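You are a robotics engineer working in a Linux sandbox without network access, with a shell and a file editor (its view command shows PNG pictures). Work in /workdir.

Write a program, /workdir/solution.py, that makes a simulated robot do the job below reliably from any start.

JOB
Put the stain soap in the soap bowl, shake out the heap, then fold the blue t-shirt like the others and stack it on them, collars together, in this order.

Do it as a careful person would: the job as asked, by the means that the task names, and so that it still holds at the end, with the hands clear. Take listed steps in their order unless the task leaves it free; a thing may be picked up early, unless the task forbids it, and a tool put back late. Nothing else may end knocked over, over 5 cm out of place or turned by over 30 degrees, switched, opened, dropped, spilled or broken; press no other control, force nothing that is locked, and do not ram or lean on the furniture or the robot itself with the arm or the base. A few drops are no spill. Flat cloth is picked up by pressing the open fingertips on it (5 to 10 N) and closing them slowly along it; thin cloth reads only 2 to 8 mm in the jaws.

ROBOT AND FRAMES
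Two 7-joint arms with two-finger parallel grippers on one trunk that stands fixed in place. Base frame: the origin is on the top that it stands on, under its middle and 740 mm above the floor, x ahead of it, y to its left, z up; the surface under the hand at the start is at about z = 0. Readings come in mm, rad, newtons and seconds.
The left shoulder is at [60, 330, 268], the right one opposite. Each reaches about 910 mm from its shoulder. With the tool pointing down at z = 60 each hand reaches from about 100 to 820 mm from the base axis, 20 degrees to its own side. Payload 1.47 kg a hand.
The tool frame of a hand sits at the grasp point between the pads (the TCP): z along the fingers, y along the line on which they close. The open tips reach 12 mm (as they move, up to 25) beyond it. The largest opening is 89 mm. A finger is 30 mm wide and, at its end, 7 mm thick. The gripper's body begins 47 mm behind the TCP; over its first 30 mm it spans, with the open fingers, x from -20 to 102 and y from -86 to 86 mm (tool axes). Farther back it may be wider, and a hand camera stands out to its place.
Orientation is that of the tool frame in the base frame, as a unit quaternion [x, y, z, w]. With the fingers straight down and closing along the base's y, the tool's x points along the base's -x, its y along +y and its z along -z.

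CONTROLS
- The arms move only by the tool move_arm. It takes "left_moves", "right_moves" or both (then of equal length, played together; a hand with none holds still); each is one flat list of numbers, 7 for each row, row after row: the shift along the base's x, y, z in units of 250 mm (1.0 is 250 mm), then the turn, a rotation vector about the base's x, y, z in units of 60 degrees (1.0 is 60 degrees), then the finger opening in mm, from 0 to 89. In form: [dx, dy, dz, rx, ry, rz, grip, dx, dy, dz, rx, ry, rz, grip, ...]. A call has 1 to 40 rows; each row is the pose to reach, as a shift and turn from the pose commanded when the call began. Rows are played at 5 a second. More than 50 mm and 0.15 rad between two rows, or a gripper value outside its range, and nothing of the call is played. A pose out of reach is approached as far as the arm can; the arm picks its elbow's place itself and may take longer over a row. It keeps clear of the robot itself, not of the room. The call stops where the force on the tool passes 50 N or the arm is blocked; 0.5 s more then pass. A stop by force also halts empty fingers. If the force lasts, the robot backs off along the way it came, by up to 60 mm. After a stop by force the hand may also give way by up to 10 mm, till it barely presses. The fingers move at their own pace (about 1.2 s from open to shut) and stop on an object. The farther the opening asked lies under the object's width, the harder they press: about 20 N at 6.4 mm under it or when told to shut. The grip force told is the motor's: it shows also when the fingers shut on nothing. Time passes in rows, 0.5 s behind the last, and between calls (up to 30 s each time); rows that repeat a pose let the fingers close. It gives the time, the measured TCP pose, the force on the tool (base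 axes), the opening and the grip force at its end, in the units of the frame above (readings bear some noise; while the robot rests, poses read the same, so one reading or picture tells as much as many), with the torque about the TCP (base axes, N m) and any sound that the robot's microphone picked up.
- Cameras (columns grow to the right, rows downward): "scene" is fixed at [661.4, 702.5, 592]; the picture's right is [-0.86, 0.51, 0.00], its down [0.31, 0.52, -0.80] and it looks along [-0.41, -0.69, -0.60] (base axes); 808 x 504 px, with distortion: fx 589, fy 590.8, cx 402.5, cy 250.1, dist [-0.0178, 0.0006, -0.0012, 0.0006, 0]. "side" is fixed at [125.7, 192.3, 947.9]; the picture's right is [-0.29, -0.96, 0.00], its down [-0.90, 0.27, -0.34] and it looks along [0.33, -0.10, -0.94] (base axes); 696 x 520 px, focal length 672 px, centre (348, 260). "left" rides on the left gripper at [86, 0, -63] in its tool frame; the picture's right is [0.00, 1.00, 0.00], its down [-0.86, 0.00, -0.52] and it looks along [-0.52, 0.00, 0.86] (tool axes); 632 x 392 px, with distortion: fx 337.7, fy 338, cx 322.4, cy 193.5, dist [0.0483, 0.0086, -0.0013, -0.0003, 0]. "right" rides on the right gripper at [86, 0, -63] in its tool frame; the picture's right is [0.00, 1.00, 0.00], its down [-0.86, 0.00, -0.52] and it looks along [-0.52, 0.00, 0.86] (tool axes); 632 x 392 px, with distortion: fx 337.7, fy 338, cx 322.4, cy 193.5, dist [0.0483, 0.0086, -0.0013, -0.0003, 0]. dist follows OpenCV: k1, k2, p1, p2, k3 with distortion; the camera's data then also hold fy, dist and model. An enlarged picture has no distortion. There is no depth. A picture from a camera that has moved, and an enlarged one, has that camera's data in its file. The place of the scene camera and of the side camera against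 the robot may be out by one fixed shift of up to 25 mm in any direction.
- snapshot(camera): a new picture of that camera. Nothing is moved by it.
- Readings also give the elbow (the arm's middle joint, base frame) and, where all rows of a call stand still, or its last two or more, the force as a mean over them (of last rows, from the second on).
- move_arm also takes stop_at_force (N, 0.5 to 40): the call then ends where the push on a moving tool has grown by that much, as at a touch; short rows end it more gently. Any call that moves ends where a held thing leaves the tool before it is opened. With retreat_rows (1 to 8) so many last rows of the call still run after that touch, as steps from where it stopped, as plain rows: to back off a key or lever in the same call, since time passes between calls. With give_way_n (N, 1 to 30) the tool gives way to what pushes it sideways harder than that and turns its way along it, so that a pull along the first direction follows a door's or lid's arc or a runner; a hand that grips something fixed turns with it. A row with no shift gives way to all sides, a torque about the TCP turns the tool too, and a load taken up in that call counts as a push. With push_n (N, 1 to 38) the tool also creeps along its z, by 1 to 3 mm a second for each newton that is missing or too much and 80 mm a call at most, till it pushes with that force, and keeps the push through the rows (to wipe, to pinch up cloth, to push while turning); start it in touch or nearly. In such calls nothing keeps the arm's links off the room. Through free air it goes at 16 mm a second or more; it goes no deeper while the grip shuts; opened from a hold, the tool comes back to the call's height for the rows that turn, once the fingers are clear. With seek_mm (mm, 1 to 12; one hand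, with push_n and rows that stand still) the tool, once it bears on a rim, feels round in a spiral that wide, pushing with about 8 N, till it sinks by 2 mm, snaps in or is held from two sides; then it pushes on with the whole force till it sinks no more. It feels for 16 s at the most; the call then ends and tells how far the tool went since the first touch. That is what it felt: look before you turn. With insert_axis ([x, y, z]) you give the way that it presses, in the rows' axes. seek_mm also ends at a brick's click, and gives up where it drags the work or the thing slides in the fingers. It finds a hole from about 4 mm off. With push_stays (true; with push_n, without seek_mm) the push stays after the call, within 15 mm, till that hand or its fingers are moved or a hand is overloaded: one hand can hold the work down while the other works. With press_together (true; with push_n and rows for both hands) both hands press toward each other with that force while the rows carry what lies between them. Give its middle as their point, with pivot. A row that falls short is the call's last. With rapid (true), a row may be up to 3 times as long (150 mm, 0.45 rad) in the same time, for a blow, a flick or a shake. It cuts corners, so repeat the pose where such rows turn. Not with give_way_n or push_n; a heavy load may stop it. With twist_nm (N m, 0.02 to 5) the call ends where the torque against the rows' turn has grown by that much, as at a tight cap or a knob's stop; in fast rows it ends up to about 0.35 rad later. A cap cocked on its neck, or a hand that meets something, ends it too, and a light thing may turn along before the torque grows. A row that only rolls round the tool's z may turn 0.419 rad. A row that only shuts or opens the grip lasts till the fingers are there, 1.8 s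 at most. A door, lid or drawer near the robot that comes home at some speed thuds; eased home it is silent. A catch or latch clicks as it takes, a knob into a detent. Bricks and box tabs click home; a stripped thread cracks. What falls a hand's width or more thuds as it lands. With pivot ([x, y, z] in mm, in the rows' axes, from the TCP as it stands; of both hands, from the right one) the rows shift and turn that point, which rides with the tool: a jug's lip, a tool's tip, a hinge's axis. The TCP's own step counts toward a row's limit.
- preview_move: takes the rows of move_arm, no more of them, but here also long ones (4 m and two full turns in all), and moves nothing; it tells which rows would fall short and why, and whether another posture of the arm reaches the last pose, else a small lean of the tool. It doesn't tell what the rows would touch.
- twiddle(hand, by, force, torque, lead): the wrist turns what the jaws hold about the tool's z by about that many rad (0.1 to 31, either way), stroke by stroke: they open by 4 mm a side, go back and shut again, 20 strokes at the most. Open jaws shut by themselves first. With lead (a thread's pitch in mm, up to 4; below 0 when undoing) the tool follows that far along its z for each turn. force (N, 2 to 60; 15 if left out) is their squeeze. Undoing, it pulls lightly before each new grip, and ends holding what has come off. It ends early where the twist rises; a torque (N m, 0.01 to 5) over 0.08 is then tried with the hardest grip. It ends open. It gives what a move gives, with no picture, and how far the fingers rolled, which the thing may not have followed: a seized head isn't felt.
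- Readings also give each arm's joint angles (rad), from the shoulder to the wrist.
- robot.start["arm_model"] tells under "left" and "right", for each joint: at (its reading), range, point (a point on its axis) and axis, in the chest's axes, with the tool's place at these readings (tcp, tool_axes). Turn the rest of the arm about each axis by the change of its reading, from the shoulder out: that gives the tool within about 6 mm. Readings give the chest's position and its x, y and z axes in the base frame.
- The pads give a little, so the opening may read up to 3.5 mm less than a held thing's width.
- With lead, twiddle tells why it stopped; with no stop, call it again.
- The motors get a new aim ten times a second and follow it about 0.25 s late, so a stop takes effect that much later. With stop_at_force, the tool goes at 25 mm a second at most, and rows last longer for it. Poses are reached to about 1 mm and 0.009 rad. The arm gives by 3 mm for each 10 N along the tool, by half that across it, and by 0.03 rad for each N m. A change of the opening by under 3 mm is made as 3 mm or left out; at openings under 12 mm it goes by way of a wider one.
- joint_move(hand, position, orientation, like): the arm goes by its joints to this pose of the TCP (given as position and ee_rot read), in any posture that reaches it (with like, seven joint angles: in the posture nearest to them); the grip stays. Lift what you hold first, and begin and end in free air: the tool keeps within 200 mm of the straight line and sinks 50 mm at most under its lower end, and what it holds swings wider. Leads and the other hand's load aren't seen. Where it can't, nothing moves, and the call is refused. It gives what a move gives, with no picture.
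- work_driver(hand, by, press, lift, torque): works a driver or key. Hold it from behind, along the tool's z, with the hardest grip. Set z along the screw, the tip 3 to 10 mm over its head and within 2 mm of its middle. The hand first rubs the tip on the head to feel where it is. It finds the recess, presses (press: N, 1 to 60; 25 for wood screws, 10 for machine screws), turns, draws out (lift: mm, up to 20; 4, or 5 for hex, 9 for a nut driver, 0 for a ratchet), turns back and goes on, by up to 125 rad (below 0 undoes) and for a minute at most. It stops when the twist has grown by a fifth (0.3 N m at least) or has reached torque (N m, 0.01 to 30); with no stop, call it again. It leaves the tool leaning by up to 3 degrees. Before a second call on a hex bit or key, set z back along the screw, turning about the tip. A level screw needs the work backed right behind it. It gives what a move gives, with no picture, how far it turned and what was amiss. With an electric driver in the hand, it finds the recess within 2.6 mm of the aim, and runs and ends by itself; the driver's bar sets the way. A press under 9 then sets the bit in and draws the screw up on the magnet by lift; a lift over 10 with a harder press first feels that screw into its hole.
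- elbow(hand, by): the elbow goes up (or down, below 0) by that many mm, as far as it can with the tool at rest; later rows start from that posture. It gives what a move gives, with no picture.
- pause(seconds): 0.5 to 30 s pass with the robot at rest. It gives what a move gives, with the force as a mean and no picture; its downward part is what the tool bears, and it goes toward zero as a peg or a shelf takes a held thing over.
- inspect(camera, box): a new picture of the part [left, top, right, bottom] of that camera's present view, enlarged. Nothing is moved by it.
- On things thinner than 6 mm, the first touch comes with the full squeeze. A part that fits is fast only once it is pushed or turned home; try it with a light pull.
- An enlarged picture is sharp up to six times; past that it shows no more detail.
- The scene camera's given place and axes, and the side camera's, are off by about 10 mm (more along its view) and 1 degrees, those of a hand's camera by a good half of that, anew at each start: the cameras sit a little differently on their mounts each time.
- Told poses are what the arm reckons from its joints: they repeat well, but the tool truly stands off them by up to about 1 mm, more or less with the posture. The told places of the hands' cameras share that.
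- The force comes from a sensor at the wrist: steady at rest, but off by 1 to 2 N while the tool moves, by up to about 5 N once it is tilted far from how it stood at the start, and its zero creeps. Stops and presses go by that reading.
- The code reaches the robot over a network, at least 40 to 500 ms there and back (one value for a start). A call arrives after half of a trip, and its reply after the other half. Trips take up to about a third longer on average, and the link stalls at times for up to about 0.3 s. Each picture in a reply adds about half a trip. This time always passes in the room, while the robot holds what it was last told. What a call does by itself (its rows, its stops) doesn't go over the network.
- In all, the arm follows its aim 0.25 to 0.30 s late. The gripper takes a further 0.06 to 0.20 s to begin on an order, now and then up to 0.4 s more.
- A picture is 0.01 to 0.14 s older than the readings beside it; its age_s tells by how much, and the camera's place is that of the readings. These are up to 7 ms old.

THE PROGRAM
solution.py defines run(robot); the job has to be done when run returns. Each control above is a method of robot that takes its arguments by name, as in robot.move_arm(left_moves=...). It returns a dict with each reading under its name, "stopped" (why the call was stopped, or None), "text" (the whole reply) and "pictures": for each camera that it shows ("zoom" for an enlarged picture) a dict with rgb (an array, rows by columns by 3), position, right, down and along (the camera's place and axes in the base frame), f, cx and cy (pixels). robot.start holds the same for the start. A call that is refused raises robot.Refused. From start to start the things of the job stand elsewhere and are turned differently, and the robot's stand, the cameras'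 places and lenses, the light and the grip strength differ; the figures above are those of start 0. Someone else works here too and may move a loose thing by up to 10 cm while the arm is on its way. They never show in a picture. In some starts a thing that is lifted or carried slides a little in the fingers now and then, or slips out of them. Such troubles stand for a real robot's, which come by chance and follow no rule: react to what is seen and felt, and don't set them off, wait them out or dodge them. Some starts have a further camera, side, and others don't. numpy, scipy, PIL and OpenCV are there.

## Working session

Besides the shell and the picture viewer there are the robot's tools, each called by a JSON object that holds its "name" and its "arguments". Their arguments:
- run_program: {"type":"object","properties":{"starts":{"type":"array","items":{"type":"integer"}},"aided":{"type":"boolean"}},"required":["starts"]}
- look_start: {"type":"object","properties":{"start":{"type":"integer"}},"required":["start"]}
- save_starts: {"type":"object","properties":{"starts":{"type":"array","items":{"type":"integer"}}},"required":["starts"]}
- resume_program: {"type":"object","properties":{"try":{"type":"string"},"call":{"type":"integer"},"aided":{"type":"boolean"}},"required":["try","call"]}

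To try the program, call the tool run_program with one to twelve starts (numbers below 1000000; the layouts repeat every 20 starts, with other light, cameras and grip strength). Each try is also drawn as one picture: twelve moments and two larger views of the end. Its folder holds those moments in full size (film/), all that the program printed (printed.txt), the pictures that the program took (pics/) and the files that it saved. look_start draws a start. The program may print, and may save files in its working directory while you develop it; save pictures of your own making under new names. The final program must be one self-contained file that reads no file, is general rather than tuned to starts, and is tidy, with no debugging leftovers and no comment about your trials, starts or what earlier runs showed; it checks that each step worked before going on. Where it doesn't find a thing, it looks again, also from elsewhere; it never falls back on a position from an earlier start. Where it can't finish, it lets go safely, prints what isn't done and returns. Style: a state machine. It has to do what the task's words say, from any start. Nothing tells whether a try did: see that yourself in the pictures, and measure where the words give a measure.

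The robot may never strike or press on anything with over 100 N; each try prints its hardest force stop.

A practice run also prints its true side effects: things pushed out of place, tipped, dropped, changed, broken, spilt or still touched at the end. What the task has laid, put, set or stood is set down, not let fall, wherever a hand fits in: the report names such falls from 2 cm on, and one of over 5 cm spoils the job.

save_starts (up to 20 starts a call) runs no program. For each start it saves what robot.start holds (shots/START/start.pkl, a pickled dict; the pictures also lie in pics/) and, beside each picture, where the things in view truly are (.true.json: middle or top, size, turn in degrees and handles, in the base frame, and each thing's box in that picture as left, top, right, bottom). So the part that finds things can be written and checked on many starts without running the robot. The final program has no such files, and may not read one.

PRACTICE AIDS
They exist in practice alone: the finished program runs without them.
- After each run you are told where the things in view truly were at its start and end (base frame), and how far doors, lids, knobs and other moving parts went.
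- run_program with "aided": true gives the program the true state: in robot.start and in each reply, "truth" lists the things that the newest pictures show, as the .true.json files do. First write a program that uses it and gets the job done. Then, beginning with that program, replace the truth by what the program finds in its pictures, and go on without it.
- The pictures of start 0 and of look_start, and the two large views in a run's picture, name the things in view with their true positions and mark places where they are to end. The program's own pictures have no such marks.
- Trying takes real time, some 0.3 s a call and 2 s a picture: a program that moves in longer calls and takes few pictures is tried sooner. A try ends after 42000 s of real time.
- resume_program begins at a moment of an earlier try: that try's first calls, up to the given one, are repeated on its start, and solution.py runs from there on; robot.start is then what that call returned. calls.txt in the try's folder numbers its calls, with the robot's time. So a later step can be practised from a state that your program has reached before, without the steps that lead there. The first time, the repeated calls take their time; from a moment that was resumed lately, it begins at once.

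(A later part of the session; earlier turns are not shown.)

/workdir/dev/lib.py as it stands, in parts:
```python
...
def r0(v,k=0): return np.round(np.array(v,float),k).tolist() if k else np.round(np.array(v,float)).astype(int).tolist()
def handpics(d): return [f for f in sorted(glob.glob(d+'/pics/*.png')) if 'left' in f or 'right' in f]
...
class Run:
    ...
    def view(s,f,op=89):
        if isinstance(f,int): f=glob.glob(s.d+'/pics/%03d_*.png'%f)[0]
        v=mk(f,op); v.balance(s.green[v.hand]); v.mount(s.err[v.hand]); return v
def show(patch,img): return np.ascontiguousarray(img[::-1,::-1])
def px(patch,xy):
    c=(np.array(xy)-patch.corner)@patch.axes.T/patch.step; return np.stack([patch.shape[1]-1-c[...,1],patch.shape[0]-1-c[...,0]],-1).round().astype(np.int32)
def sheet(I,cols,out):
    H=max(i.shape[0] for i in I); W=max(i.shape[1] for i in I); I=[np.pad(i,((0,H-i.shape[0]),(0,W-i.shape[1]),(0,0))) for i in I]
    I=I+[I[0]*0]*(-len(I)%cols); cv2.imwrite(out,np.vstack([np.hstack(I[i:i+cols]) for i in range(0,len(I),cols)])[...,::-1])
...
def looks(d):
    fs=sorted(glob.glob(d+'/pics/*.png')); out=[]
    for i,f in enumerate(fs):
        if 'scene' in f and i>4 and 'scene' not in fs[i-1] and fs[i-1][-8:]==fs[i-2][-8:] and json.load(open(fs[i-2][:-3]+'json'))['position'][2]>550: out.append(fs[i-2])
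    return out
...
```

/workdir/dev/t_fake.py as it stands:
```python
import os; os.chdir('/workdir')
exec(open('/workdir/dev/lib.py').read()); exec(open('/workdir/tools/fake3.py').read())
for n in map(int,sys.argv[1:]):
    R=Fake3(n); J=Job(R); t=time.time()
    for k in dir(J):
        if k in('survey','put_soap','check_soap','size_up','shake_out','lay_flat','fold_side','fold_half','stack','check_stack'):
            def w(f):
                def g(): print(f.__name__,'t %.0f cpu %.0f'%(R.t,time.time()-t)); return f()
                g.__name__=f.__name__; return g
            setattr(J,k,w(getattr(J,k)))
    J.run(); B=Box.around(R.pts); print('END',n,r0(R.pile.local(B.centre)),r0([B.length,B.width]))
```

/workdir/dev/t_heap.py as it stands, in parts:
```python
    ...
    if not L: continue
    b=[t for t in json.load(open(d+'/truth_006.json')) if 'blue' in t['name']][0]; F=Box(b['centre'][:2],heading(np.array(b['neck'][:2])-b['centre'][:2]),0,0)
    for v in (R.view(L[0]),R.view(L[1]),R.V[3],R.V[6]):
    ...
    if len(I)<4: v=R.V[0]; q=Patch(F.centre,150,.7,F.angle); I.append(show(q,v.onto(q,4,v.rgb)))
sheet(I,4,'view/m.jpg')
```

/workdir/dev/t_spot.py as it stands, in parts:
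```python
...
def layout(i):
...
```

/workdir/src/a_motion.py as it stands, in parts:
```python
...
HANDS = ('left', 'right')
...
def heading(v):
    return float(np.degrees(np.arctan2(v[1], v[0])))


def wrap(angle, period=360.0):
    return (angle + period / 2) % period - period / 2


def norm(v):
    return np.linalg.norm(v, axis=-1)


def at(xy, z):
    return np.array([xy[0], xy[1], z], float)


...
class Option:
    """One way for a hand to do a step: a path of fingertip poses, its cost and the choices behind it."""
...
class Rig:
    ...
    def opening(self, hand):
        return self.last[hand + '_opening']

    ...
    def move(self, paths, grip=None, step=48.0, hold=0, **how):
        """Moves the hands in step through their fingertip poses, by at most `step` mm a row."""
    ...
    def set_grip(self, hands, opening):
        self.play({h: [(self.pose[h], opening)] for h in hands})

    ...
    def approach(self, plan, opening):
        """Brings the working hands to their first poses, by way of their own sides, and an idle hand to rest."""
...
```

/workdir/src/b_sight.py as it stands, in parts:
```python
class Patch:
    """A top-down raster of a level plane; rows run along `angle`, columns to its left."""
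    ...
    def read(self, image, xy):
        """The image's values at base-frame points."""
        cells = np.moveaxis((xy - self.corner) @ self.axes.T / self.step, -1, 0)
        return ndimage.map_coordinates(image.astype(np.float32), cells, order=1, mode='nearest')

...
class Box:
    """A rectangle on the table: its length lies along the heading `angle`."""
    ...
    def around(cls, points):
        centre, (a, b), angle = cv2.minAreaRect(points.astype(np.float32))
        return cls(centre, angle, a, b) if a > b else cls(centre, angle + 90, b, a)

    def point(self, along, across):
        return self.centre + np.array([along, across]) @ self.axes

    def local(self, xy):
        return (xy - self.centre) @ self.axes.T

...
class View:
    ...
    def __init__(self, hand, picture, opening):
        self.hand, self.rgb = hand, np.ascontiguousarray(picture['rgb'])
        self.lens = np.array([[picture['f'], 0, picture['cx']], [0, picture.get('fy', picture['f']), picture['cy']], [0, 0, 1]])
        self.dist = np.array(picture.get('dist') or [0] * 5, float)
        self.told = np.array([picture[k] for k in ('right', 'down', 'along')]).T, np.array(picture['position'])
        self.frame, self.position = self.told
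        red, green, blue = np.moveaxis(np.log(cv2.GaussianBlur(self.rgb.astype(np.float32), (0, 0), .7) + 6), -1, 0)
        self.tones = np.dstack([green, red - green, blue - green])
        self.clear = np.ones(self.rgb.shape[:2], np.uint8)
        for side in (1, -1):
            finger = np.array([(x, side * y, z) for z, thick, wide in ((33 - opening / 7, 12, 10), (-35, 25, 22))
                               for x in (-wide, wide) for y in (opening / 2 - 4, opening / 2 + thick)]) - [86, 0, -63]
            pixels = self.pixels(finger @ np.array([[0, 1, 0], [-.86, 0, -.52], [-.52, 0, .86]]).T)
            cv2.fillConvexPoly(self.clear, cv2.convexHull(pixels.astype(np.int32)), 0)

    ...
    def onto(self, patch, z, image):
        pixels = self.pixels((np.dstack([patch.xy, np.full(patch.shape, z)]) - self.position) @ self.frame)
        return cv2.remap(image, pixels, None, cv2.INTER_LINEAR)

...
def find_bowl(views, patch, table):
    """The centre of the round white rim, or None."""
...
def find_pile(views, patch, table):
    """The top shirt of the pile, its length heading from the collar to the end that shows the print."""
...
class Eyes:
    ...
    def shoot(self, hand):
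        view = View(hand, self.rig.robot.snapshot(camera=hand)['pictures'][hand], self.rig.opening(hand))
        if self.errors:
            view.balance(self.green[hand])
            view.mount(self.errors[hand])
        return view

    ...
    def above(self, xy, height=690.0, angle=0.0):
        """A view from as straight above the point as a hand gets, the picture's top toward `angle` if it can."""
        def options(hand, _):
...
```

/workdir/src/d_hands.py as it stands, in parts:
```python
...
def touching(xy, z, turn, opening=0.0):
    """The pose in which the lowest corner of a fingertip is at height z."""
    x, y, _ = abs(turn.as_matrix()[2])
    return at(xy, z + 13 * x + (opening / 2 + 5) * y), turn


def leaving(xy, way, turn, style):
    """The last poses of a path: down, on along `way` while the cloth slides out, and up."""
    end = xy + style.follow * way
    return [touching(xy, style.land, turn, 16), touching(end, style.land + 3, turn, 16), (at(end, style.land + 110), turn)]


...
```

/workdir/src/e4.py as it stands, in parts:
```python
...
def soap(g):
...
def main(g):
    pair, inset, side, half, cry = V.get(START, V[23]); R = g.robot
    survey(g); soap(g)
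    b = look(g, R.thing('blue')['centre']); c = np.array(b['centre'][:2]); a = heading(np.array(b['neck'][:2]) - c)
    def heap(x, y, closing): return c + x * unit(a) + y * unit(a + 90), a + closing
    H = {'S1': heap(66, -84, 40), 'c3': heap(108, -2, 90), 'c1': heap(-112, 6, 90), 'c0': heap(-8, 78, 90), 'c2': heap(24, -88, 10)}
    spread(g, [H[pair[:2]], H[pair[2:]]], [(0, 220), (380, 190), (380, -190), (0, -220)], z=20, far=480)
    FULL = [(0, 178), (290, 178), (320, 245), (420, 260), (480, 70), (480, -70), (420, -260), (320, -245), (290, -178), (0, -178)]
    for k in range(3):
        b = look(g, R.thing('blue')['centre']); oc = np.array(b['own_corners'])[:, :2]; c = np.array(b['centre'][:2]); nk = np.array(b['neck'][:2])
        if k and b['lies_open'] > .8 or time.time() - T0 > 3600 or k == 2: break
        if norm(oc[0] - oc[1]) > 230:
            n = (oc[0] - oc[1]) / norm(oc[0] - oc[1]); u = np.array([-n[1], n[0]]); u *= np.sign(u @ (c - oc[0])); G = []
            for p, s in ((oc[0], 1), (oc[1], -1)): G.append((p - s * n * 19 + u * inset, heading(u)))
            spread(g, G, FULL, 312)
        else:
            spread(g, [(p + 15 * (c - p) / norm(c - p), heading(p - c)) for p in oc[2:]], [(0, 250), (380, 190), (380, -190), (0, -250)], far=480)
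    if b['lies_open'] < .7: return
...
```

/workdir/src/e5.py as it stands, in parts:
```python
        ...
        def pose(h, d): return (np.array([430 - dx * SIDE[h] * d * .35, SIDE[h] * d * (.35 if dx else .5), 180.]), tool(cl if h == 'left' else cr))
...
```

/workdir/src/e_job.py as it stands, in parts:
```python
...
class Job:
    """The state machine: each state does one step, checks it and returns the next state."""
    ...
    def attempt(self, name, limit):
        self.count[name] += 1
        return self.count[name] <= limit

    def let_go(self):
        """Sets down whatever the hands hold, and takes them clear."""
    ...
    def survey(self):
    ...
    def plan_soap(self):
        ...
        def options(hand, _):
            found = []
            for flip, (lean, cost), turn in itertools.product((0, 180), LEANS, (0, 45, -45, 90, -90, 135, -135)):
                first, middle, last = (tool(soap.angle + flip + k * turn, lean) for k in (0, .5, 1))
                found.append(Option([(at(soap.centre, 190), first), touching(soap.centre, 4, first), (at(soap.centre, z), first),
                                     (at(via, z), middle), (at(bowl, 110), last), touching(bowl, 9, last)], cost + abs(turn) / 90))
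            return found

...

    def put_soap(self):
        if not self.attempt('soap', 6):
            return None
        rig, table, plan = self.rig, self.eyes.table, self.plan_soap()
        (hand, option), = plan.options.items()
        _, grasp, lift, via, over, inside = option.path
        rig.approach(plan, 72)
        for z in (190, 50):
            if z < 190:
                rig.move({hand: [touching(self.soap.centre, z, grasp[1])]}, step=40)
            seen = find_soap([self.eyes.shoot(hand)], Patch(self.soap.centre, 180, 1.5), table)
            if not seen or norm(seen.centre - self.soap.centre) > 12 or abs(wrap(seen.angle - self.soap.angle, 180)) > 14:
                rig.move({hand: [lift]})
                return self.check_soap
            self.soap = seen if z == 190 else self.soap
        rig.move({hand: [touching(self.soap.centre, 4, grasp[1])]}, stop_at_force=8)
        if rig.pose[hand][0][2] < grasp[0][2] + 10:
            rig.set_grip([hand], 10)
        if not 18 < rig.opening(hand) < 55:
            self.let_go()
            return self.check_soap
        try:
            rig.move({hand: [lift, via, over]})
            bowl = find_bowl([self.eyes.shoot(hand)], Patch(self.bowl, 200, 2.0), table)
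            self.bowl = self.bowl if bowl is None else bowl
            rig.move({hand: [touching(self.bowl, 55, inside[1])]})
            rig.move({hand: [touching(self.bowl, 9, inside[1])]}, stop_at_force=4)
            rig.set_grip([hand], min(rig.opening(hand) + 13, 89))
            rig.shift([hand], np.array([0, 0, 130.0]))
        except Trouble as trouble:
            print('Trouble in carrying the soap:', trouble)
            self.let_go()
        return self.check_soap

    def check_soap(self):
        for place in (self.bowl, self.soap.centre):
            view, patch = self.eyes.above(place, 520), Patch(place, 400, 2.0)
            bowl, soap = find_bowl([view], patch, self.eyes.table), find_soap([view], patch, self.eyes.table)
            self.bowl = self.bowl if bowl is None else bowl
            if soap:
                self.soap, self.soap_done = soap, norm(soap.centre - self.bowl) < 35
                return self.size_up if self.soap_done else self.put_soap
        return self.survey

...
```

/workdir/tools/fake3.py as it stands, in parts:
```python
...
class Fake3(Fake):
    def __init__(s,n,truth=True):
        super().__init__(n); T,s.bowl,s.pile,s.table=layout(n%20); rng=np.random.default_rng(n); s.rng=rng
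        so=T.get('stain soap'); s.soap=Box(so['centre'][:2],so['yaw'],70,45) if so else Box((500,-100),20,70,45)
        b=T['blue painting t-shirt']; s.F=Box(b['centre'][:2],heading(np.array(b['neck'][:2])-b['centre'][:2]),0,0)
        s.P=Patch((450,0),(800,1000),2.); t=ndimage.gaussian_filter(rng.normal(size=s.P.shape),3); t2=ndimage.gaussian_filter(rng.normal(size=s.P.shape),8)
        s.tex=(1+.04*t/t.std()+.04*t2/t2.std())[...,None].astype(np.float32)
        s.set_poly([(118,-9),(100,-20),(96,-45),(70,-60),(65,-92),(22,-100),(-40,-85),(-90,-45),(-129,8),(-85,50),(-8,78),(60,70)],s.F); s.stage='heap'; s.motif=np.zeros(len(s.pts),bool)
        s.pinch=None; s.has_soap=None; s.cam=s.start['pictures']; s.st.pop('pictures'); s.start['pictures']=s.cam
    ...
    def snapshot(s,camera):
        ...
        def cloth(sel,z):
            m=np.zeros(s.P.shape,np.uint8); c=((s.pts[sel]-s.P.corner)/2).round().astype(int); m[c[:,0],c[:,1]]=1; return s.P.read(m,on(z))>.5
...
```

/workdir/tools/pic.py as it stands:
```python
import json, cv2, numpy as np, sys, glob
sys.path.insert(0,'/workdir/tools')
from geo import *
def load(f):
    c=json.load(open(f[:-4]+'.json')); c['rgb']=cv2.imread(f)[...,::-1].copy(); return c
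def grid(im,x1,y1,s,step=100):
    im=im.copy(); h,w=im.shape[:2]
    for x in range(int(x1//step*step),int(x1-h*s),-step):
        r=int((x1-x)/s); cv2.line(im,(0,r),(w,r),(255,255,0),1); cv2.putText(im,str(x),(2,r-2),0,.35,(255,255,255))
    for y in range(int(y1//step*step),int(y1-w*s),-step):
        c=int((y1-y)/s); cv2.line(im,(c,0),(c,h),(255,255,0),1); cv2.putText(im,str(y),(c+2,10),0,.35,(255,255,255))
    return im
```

```bash
cd /workdir && sed -i "s/np.array(picture.get('dist') or \[0\] \* 5, float)/np.array(picture.get('dist', [0] * 5), float)/" src/b_sight.py && python - <<'EOF'
import pickle
for i in range(20):
    s=pickle.load(open(f'/workdir/shots/{i}/start.pkl','rb'))
    print(i,[(k,v['rgb'].shape[:2],round(v['f']),v.get('model'),None if v.get('dist') is None else len(v['dist'])) for k,v in s['pictures'].items() if k in('left','right')], [round(x) for x in s['left_position']], [round(x) for x in s['right_position']], s['chest position'])
EOF
time python dev/t_fake.py 3
```

```text
0 [('right', (392, 632), 338, 'radial', 5), ('left', (392, 632), 338, 'radial', 5)] [358, 294, 362] [384, -75, 330] [-0.0, 0.1, 267.9]
1 [('right', (392, 632), 338, 'radial', 5), ('left', (392, 632), 338, 'radial', 5)] [398, 529, 344] [391, 10, 372] [-0.0, 0.1, 268.1]
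2 [('right', (392, 632), 338, 'radial', 5), ('left', (392, 632), 338, 'radial', 5)] [375, 399, 374] [463, 2, 337] [0.0, -0.0, 268.2]
3 [('right', (392, 632), 338, 'radial', 5), ('left', (392, 632), 338, 'radial', 5)] [373, 118, 322] [374, -270, 327] [-0.2, -0.0, 267.8]
4 [('right', (392, 632), 338, 'radial', 5), ('left', (392, 632), 338, 'radial', 5)] [339, 196, 372] [665, -330, 216] [-0.1, -0.1, 268.0]
5 [('right', (392, 632), 338, 'radial', 5), ('left', (392, 632), 338, 'radial', 5)] [450, 105, 268] [420, -195, 283] [0.1, 0.1, 267.9]
6 [('right', (392, 632), 338, 'radial', 5), ('left', (392, 632), 338, 'radial', 5)] [408, 218, 315] [450, -109, 270] [-0.1, 0.1, 267.8]
7 [('right', (392, 632), 338, 'radial', 5), ('left', (392, 632), 338, 'radial', 5)] [363, 147, 354] [436, -155, 276] [-0.0, 0.0, 268.0]
8 [('right', (392, 632), 338, 'radial', 5), ('left', (392, 632), 338, 'radial', 5)] [369, 130, 311] [424, -186, 295] [0.1, -0.2, 267.9]
9 [('right', (392, 632), 338, 'radial', 5), ('left', (392, 632), 338, 'radial', 5)] [371, 125, 353] [398, -236, 285] [-0.2, 0.1, 268.0]
10 [('right', (392, 632), 338, 'radial', 5), ('left', (392, 632), 338, 'radial', 5)] [448, 277, 343] [370, -130, 344] [0.1, -0.1, 267.9]
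11 [('right', (392, 632), 338, 'radial', 5), ('left', (392, 632), 338, 'radial', 5)] [382, 84, 358] [382, -261, 297] [-0.1, 0.0, 268.0]
12 [('right', (392, 632), 338, 'radial', 5), ('left', (392, 632), 338, 'radial', 5)] [406, 334, 302] [463, 3, 334] [0.1, -0.1, 268.0]
13 [('right', (392, 632), 338, 'radial', 5), ('left', (392, 632), 338, 'radial', 5)] [382, 87, 330] [399, -235, 302] [-0.0, 0.2, 268.2]
14 [('right', (392, 632), 338, 'radial', 5), ('left', (392, 632), 338, 'radial', 5)] [354, 168, 341] [415, -205, 298] [0.2, -0.1, 268.1]
15 [('right', (392, 632), 338, 'radial', 5), ('left', (392, 632), 338, 'radial', 5)] [445, 127, 269] [384, -260, 312] [0.2, -0.0, 268.0]
16 [('right', (392, 632), 338, 'radial', 5), ('left', (392, 632), 338, 'radial', 5)] [422, 483, 313] [386, 67, 328] [-0.0, 0.0, 268.0]
17 [('right', (392, 632), 338, 'radial', 5), ('left', (392, 632), 338, 'radial', 5)] [354, 167, 349] [378, -101, 370] [-0.1, 0.0, 268.0]
18 [('right', (392, 632), 338, 'radial', 5), ('left', (392, 632), 338, 'radial', 5)] [426, 479, 276] [389, 46, 336] [0.1, -0.3, 268.1]
19 [('right', (392, 632), 338, 'radial', 5), ('left', (392, 632), 338, 'radial', 5)] [409, 218, 325] [380, -96, 310] [-0.1, -0.1, 267.9]
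survey t 0 cpu 0
put_soap t 48 cpu 5
check_soap t 63 cpu 6
size_up t 71 cpu 6
shake_out t 80 cpu 33
   fake: up
size_up t 108 cpu 34
lay_flat t 125 cpu 35
   fake: flat
size_up t 151 cpu 35
fold_side t 164 cpu 36
   fake: flat
fold_side t 198 cpu 37
   fake: flat
fold_side t 215 cpu 37
fold_half t 215 cpu 37
   fake: packet
stack t 237 cpu 38
   fake: packet
check_stack t 269 cpu 39
END 3 [0, 3] [249, 218]
real	0m39.869s
user	0m41.999s
sys	0m0.788s
```

```bash
cd /workdir && ls runs/008_start30/pics | head -30 | tr '\n' ' '; python - <<'EOF'
import glob,json,collections
c=collections.Counter()
for f in glob.glob('/workdir/runs/*/pics/*_left.json'):
    j=json.load(open(f)); c[(round(j['f']),j.get('model'),tuple(j.get('dist',[])))]+=1
print(c)
EOF
for n in 0 2 9 16; do python dev/t_fake.py $n | tr '\n' ';' | sed 's/   fake: [a-z]*;//g'; echo; done
```

```text
000_left.json 000_left.png 000_right.json 000_right.png 000_scene.json 000_scene.png 000_side.json 000_side.png 001_left.json 001_left.png 002_right.json 002_right.png 007_left.json 007_left.png 009_left.json 009_left.png 012_left.json 012_left.png 015_right.json 015_right.png 018_right.json 018_right.png 020_right.json 020_right.png 025_right.json 025_right.png 033_right.json 033_right.png 038_left.json 038_left.png Counter({(338, 'radial', (0.0483, 0.0086, -0.0013, -0.0003, 0)): 315})
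survey t 0 cpu 0;put_soap t 48 cpu 5;check_soap t 54 cpu 5;put_soap t 67 cpu 6;check_soap t 76 cpu 6;put_soap t 89 cpu 6;check_soap t 99 cpu 7;put_soap t 112 cpu 7;check_soap t 122 cpu 8;put_soap t 134 cpu 8;check_soap t 144 cpu 9;put_soap t 157 cpu 9;check_soap t 167 cpu 10;put_soap t 180 cpu 10;Not done: the soap is not in its bowl;Not done: the blue shirt is not neatly on the pile;END 0 [-61, 401] [204, 189];
survey t 0 cpu 0;put_soap t 48 cpu 5;check_soap t 63 cpu 6;size_up t 71 cpu 6;shake_out t 80 cpu 34;   !!  16 left row 3 [339. 180. 588.] 0 0.0 [ 0.06 -0.4   0.63  1.46 -0.5   1.94 -0.29];   !!  16 left row 4 [261.  88. 618.] 0 0.0 [-0.59 -0.21  1.68  0.95 -0.63  2.33 -0.1 ];size_up t 108 cpu 34;lay_flat t 125 cpu 35;   !!  24 left row 4 [268.  82. 618.] 0 0.0 [-0.7  -0.26  1.69  0.92 -0.57  2.31 -0.1 ];   !!  24 left row 5 [346. 174. 588.] 0 0.0 [-0.15 -0.44  0.74  1.44 -0.42  1.9  -0.3 ];size_up t 151 cpu 36;fold_side t 164 cpu 36;fold_side t 197 cpu 37;fold_side t 215 cpu 38;fold_half t 215 cpu 38;stack t 237 cpu 38;check_stack t 279 cpu 39;END 2 [-1, 1] [249, 218];
survey t 0 cpu 0;put_soap t 48 cpu 5;check_soap t 63 cpu 5;size_up t 71 cpu 6;shake_out t 80 cpu 31;size_up t 108 cpu 32;lay_flat t 124 cpu 33;size_up t 151 cpu 34;fold_side t 164 cpu 34;fold_side t 197 cpu 35;fold_side t 215 cpu 35;fold_half t 215 cpu 35;stack t 237 cpu 36;check_stack t 269 cpu 37;END 9 [-1, -8] [249, 217];
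survey t 0 cpu 0;put_soap t 48 cpu 5;check_soap t 63 cpu 6;size_up t 68 cpu 6;shake_out t 72 cpu 31;Trouble in shake_out: no two points of the shirt are in reach;size_up t 76 cpu 35;shake_out t 80 cpu 35;Trouble in shake_out: no two points of the shirt are in reach;size_up t 84 cpu 39;shake_out t 88 cpu 39;Trouble in shake_out: no two points of the shirt are in reach;size_up t 92 cpu 43;shake_out t 96 cpu 43;Trouble in shake_out: no two points of the shirt are in reach;size_up t 100 cpu 46;shake_out t 104 cpu 47;Trouble in shake_out: no two points of the shirt are in reach;size_up t 108 cpu 51;shake_out t 112 cpu 51;Trouble in shake_out: no two points of the shirt are in reach;size_up t 116 cpu 55;shake_out t 120 cpu 55;Trouble in shake_out: no two points of the shirt are in reach;size_up t 124 cpu 59;shake_out t 128 cpu 59;Trouble in shake_out: no two points of the shirt are in reach;size_up t 132 cpu 63;shake_out t 136 cpu 63;Trouble in shake_out: no two points of the shirt are in reach;size_up t 140 cpu 67;shake_out t 144 cpu 67;Trouble in shake_out: no two points of the shirt are in reach;size_up t 148 cpu 71;shake_out t 152 cpu 71;Trouble in shake_out: no two points of the shirt are in reach;size_up t 156 cpu 75;Not done: the blue shirt is not neatly on the pile;END 16 [-106, 472] [204, 189];
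```

```bash
cd /workdir && cat > dev/t1.py <<'EOF'
exec(open('/workdir/dev/lib.py').read()); exec(open('/workdir/tools/fake3.py').read())
R=Fake3(0); J=Job(R); J.survey(); print(r0(J.soap.centre),J.soap.angle,J.soap.length,J.soap.width,R.soap.centre,R.soap.angle,R.F.centre)
fs=find_soap; I=[]
def find_soap(v,p,t):
    b=fs(v,p,t); I.append(v[0].rgb*(v[0].clear[...,None]*.5+.5)); print(b and (r0(b.centre),b.angle,b.length,b.width)); return b
J.put_soap(); sheet([i.astype(np.uint8) for i in I],2,'view/m.jpg')
for i in range(20):
    T=layout(i)[0]; b=T['blue painting t-shirt']; print(i,b['centre'],r0(heading(np.array(b['neck'][:2])-b['centre'][:2])),T.get('stain soap',{}).get('centre'),r0(layout(i)[1]),r0(layout(i)[2].centre))
EOF
python dev/t1.py
```

```text
[477, -75] 106.69924545288086 70.63968658447266 46.215110778808594 [476. -74.] 106.0 [502. 127.]
None
0 [502.0, 127.0, 35.0] 175 [476.0, -74.0, 13.0] [259, 418] [483, -268]
1 [523.0, 277.0, 35.0] 168 [472.0, 70.0, 13.0] [180, 511] [523, -167]
2 [422.0, 212.0, 35.0] -110 [559.0, 149.0, 13.0] [120, -150] [900, 200]
3 [516.0, -133.0, 35.0] 151 [445.0, -253.0, 13.0] [241, 172] [520, -513]
4 [582.0, 86.0, 35.0] 149 [448.0, -125.0, 13.0] [211, 319] [478, -323]
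5 [508.0, -43.0, 35.0] 141 [449.0, -253.0, 13.0] [249, 212] [491, -531]
6 [574.0, 91.0, 35.0] 158 [440.0, -188.0, 13.0] [228, 275] [479, -396]
7 [453.0, -10.0, 35.0] 140 [443.0, -216.0, 13.0] [218, 321] [429, -473]
8 [543.0, -20.0, 35.0] 132 [459.0, -254.0, 13.0] [259, 236] [479, -518]
9 [544.0, -21.0, 35.0] 142 [472.0, -263.0, 13.0] [210, 205] [479, -444]
10 [549.0, 61.0, 35.0] 139 [500.0, -140.0, 13.0] [217, 288] [486, -386]
11 [486.0, -85.0, 35.0] 133 [499.0, -306.0, 13.0] [263, 270] [513, -505]
12 [410.0, 200.0, 35.0] -124 [586.0, 172.0, 13.0] [120, -150] [840, 200]
13 [492.0, -61.0, 35.0] 166 [479.0, -313.0, 13.0] [200, 226] [476, -527]
14 [443.0, 1.0, 35.0] 138 [407.0, -235.0, 13.0] [195, 224] [439, -479]
15 [523.0, -45.0, 35.0] 165 [501.0, -285.0, 13.0] [159, 183] [509, -480]
16 [570.0, 269.0, 35.0] 160 [450.0, 75.0, 13.0] [236, 541] [509, -200]
17 [485.0, 17.0, 35.0] 134 [486.0, -161.0, 13.0] [224, 367] [490, -400]
18 [464.0, 206.0, 35.0] 167 [431.0, 25.0, 13.0] [207, 482] [448, -241]
19 [496.0, 17.0, 35.0] 158 [493.0, -156.0, 13.0] [220, 365] [509, -409]
```

View /workdir/view/m.jpg

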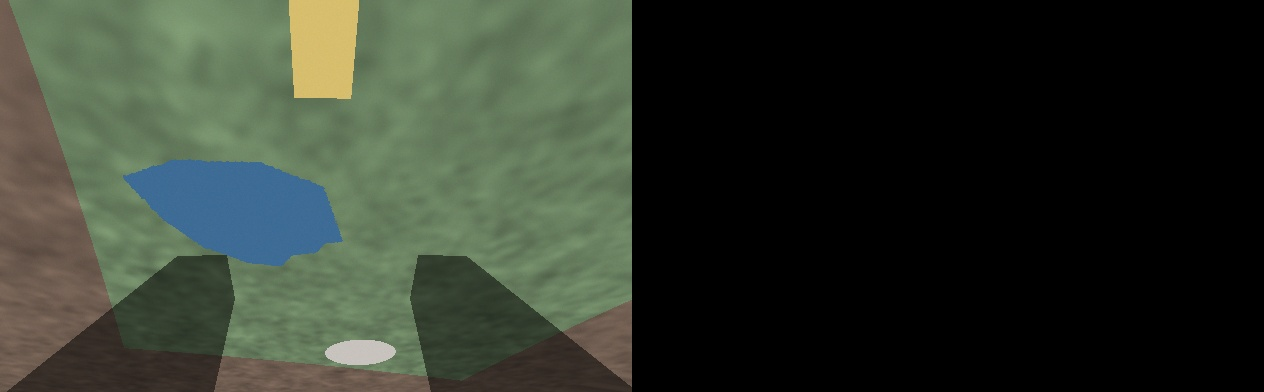

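```bash
cd /workdir && cat > dev/t2.py <<'EOF'
exec(open('/workdir/dev/lib.py').read()); I=[]
for n in (30,23):
    d=f'runs/008_start{n}'; R=Run(d); L=looks(d)
    b=[t for t in json.load(open(d+'/truth_006.json')) if 'blue' in t['name']][0]; F=Box(b['centre'][:2],heading(np.array(b['neck'][:2])-b['centre'][:2]),0,0)
    hp=handpics(d); k=hp.index(L[0])
    for f in (L[0],hp[k+4],hp[k+5]):
        v=R.view(f,45); q=Patch(F.centre,160,.65,F.angle); im=show(q,v.onto(q,6,v.rgb))
        for name,p in dict(S1=(65,-92),c1=(-129,8),c0=(-8,78),c3=(118,-9),F=(96,-45),c2=(22,-100)).items():
            cv2.circle(im,tuple(px(q,F.point(*p)).tolist()),3,(255,255,0),-1); cv2.putText(im,name,tuple(px(q,F.point(*p)).tolist()),0,.5,(255,255,0))
        for k2,p in enumerate(b['own_corners']+[b['neck']]): cv2.putText(im,'x%d'%k2,tuple(px(q,p[:2]).tolist()),0,.5,(255,0,0),2)
        I.append(im)
sheet(I,3,'view/m.jpg')
EOF
python dev/t2.py
```

```text
(no output)
```

View /workdir/view/m.jpg

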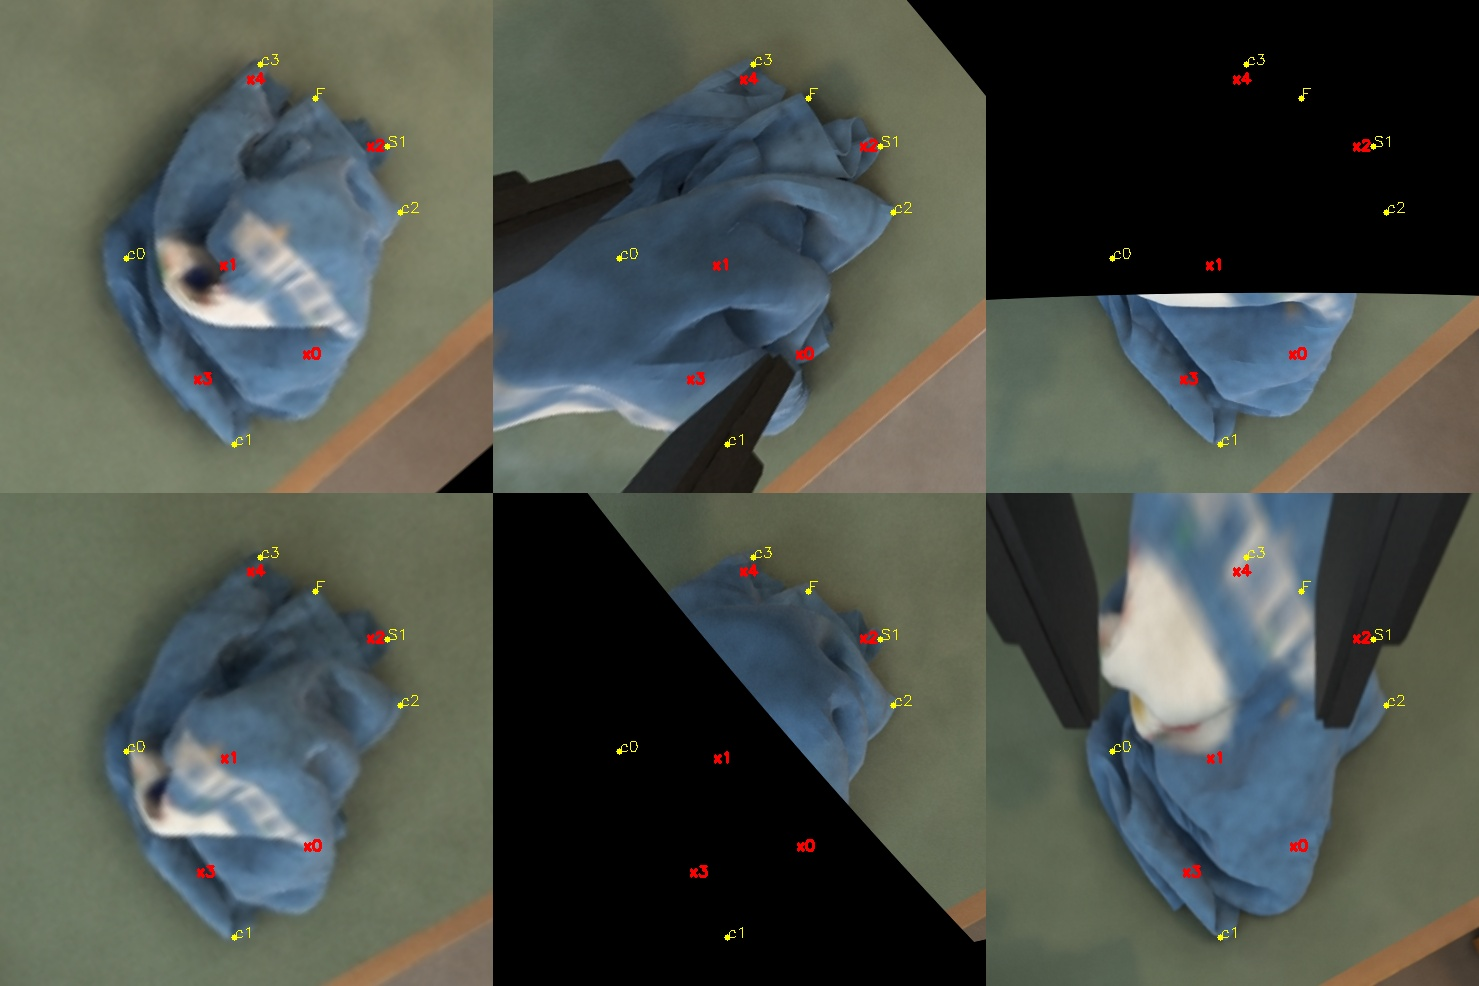

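```bash
cd /workdir && python - <<'EOF'
s=open('src/d_hands.py').read()
s=s.replace('''def leaving(xy''','''def backed(pose, by):
    """The pose drawn back along the fingers."""
    return pose[0] - by * pose[1].apply([0, 0, 1]), pose[1]


def leaving(xy''')
open('src/d_hands.py','w').write(s)
s=open('src/e_job.py').read()
s=s.replace('''                found.append(Option([(at(soap.centre, 190), first), touching(soap.centre, 4, first), (at(soap.centre, z), first),
                                     (at(via, z), middle), (at(bowl, 110), last), touching(bowl, 9, last)], cost + abs(turn) / 90))
''','''                grasp, inside = touching(soap.centre, 4, first), touching(bowl, 9, last)
                found.append(Option([backed(grasp, 185), grasp, (at(soap.centre, z), first), (at(via, z), middle),
                                     backed(inside, 155), inside], cost + abs(turn) / 90))
''')
a=s.index('    def put_soap(self):'); b=s.index('    def check_soap(self):')
s=s[:a]+'''    def put_soap(self):
        if not self.attempt('soap', 6):
            return None
        rig, plan = self.rig, self.plan_soap()
        (hand, option), = plan.options.items()
        _, (_, turn), lift, via, _, (_, last) = option.path
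        rig.approach(plan, 72)
        for close in (False, True):
            seen = find_soap([self.eyes.shoot(hand)], Patch(self.soap.centre, 180, 1.5), self.eyes.table)
            if not seen or norm(seen.centre - self.soap.centre) > 12 or abs(wrap(seen.angle - self.soap.angle, 180)) > 14:
                rig.move({hand: [lift]})
                return self.check_soap
            if not close:
                self.soap = seen
                rig.move({hand: [backed(touching(seen.centre, 4, turn), 46)]}, step=40)
        grasp = touching(self.soap.centre, 4, turn)
        rig.move({hand: [grasp]}, stop_at_force=8)
        if rig.pose[hand][0][2] < grasp[0][2] + 10:
            rig.set_grip([hand], 10)
        try:
            if 18 < rig.opening(hand) < 55:
                rig.move({hand: [lift, via]})
                self.lower_soap(hand, last)
        except Trouble as trouble:
            print('Trouble in carrying the soap:', trouble)
        self.let_go()
        return self.check_soap

    def lower_soap(self, hand, turn):
        """Finds the bowl under the hand and sets the soap down in it; tries anew if it meets the rim."""
        rig = self.rig
        for _ in range(3):
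            rig.move({hand: [backed(touching(self.bowl, 9, turn), 155)]})
            bowl = find_bowl([self.eyes.shoot(hand)], Patch(self.bowl, 200, 2.0), self.eyes.table)
            self.bowl = self.bowl if bowl is None else bowl
            inside = touching(self.bowl, 9, turn)
            rig.move({hand: [backed(inside, 40)]})
            rig.move({hand: [inside]}, stop_at_force=4)
            if rig.pose[hand][0][2] < inside[0][2] + 10:
                rig.set_grip([hand], min(rig.opening(hand) + 13, 89))
                return rig.move({hand: [backed(inside, 150)]})

'''+s[b:]
open('src/e_job.py','w').write(s)
EOF
cat > src/dev_log.py <<'EOF'


# ---- development only
import os, time, traceback, json, pickle
START = int(os.getcwd().split('start')[-1].split('_')[0]) if '_start' in os.getcwd() else int(os.environ.get('START', 0))
LOG = open('log.txt', 'a') if '_start' in os.getcwd() else None
T0 = time.time(); EV = []; CAP = 6000
def log(*a): print(*a, file=LOG, flush=True)
def r0(v): return np.round(np.array(v, float)).astype(int).tolist()
def event(kind, **kw):
    EV.append(dict(kind=kind, **kw))
    if LOG: pickle.dump(EV, open('events.pkl', 'wb'))
def box(b): return b and [round(float(v), 1) for v in (*b.centre, b.angle, b.length, b.width)]
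class Spy:
    def __init__(s, robot):
        s.r = robot; s.start = s.last = robot.start; s.Refused = robot.Refused; s.n = 0; s.truth = {}; s.note(robot.start); s.state = s.tag = ''
    def note(s, L):
        for t in L.get('truth') or []: s.truth[t['name']] = t
    def __getattr__(s, name):
        def call(**kw):
            t = time.time(); s.n += 1
            try: L = getattr(s.r, name)(**kw)
            except s.Refused as e: log(' ', s.n, name, 'REFUSED', e); raise
            s.note(L); head = '  %d %s t %.1f real %.0f' % (s.n, name, L.get('time_s', 0), time.time() - t)
            if name in ('snapshot', 'inspect'):
                b = [x for x in L.get('truth') or [] if 'blue' in x['name']]; cam = kw['camera']; p = L['pictures'][cam]
                if LOG:
                    cv2.imwrite('v%03d.png' % s.n, np.ascontiguousarray(p['rgb'][..., ::-1]))
                    log(head, cam, s.tag, {k: (b[0].get(k) if k in ('lies_open', 'top_z') else r0(b[0].get(k, 0))) for k in ('own_corners', 'neck', 'lies_open', 'top_z')} if b else '')
                event('pic', n=s.n, camera=cam, state=s.state, tag=s.tag, opening=s.last.get(cam + '_opening'), data={k: v for k, v in p.items() if k != 'rgb'}, truth=L.get('truth'))
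            else:
                s.last = L; hs = [h for h in HANDS if h + '_moves' in kw or kw.get('hand') == h] or HANDS
                n = len(kw.get(hs[0] + '_moves', [])) // 7
                odd = [l for l in L['text'].split('\n') if any(w in l for w in ('reach', 'meet', 'short', 'sound', 'thud'))]
                if LOG: log(head, n or '', {k: v for k, v in kw.items() if k in ('push_n', 'stop_at_force', 'rapid')} or '', *['%s %s %s %s' % (h[0].upper(), r0(L[h + '_position']), L[h + '_opening'], L[h + '_force']) for h in hs], L['stopped'] or '', odd or '', '| q', *[np.round(L[h + '_joint angles'], 1).tolist() for h in hs])
            return L
        return call
    def thing(s, name): return [t for k, t in s.truth.items() if name in k][0]
    def extra(s, tag, *cameras):
        s.tag = tag
        for c in cameras: s.snapshot(camera=c)
        s.tag = ''
def hook(obj, name, before=None, after=None):
    f = getattr(obj, name)
    def g(*a, **k):
        if before: before(*a, **k)
        r = f(*a, **k)
        if after: after(r, *a, **k)
        return r
    g.__name__ = name; setattr(obj, name, g)
STATES = 'survey put_soap check_soap size_up shake_out lay_flat fold_side fold_half stack check_stack'.split()
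def instrument(J, R):
    class Over(Exception): pass
    def enter(name):
        def f():
            R.state = name; log('STATE', name, 'n', R.n, 't', R.last.get('time_s'), 'real %.0f' % (time.time() - T0), time.strftime('%H:%M:%S'))
            if time.time() - T0 > CAP and name != 'check_stack': raise TimeoutError
        return f
    for name in STATES: hook(J, name, enter(name))
    def surveyed(r):
        e = J.eyes; event('calib', green=e.green, errors=e.errors, table=box(e.table), bowl=J.bowl, pile=box(J.pile), soap=box(J.soap))
        log('found bowl', J.bowl, 'soap', box(J.soap), 'pile', box(J.pile), 'table', box(e.table))
    hook(J, 'survey', after=surveyed)
    hook(J, 'choose_spot', after=lambda r: (log('spot', box(r)), event('spot', box=box(r))))
    hook(J, 'look', after=lambda c, *a, **k: event('look', n=R.n, state=R.state, frame=box(J.frame), z=a[0] if a else 4))
    hook(J, 'let_go', lambda: log('let_go'))
    def taking(plan, styles):
        log('take cost %.1f' % plan.cost, {h: (r0(o.path[1][0]), r0(heading(o.path[1][1].apply([1, 0, 0]))), r0(np.degrees(np.arccos(min(1, -o.path[1][1].apply([0, 0, 1])[2])))), '->', r0(o.path[-3][0]), getattr(o, 'edge', '')) for h, o in plan.options.items()})
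        event('take', n=R.n, state=R.state, paths={h: [(p[0], p[1].as_quat()) for p in o.path] for h, o in plan.options.items()}, styles=[vars(s).copy() for s in styles], cost=plan.cost)
    hook(J.hands, 'take', taking)
    hook(J.hands, 'release', lambda ends: event('release', n=R.n, ends={h: [(p[0], p[1].as_quat()) for p in path] for h, path in ends.items()}))
def run(robot):
    R = Spy(robot); J = Job(R); instrument(J, R); vary(J, R)
    try: J.run()
    except TimeoutError: log('CAP'); print('cap')
    except Exception: log(traceback.format_exc()); print('crash')
    log('END', R.last.get('time_s'), 'real %.0f' % (time.time() - T0))
EOF
cat > src/v009.py <<'EOF'
def vary(J, R):
    def stop():
        R.tag = 'close'; J.eyes.above(J.cloth.centre, 340); R.tag = 'high'; J.eyes.above(J.cloth.centre, 690)
        R.tag = 'pile'; log('pile', box(find_pile([J.eyes.above(J.pile.centre, 520)], Patch(J.pile.centre, 300, 2.0), J.eyes.table)))
    J.shake_out = stop
EOF
cat > tools/build.sh <<'EOF'
#!/bin/sh
# build.sh [variant]: joins the sources; with a variant, the development layer too
cd /workdir/src; cat a_motion.py b_sight.py c_cloth.py d_hands.py e_job.py > ../solution.py
[ -n "$1" ] && cat dev_log.py $1.py >> ../solution.py
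wc -l ../solution.py
EOF
chmod +x tools/build.sh; tools/build.sh v009
cat > dev/t_sol.py <<'EOF'
import os,sys; os.chdir('/workdir'); n=int(sys.argv[1]); os.environ['START']=str(n)
exec(open('/workdir/dev/lib.py').read()); exec(open('/workdir/tools/fake3.py').read())
G={'__name__':'solution'}; exec(compile(open('solution.py').read(),'solution.py','exec'),G); R=Fake3(n); G['run'](R)
B=Box.around(R.pts); print('FAKE END',n,r0(R.pile.local(B.centre)),r0([B.length,B.width]))
EOF
python dev/t_sol.py 0
```

```text
1283 ../solution.py
STATE survey n 0 t 0.0 real 0 07:19:03
found bowl [259.52957153 418.21005249] soap [476.6, -74.8, 106.7, 70.6, 46.2] pile [483.5, -268.2, -11.0, 232.8, 208.3] table [300.0, 32.0, 90.0, 1164.0, 764.0]
STATE put_soap n 22 t 48 real 5 07:19:08
let_go
STATE check_soap n 39 t 76.4 real 5 07:19:08
STATE size_up n 41 t 80.4 real 6 07:19:09
spot [190.0, 40.0, 10.0, 0.0, 0.0]
pile [483.3, -267.5, -11.0, 232.3, 207.5]
let_go
Not done: the blue shirt is not neatly on the pile
END 105.2 real 34
FAKE END 0 [-61, 401] [204, 189]
```

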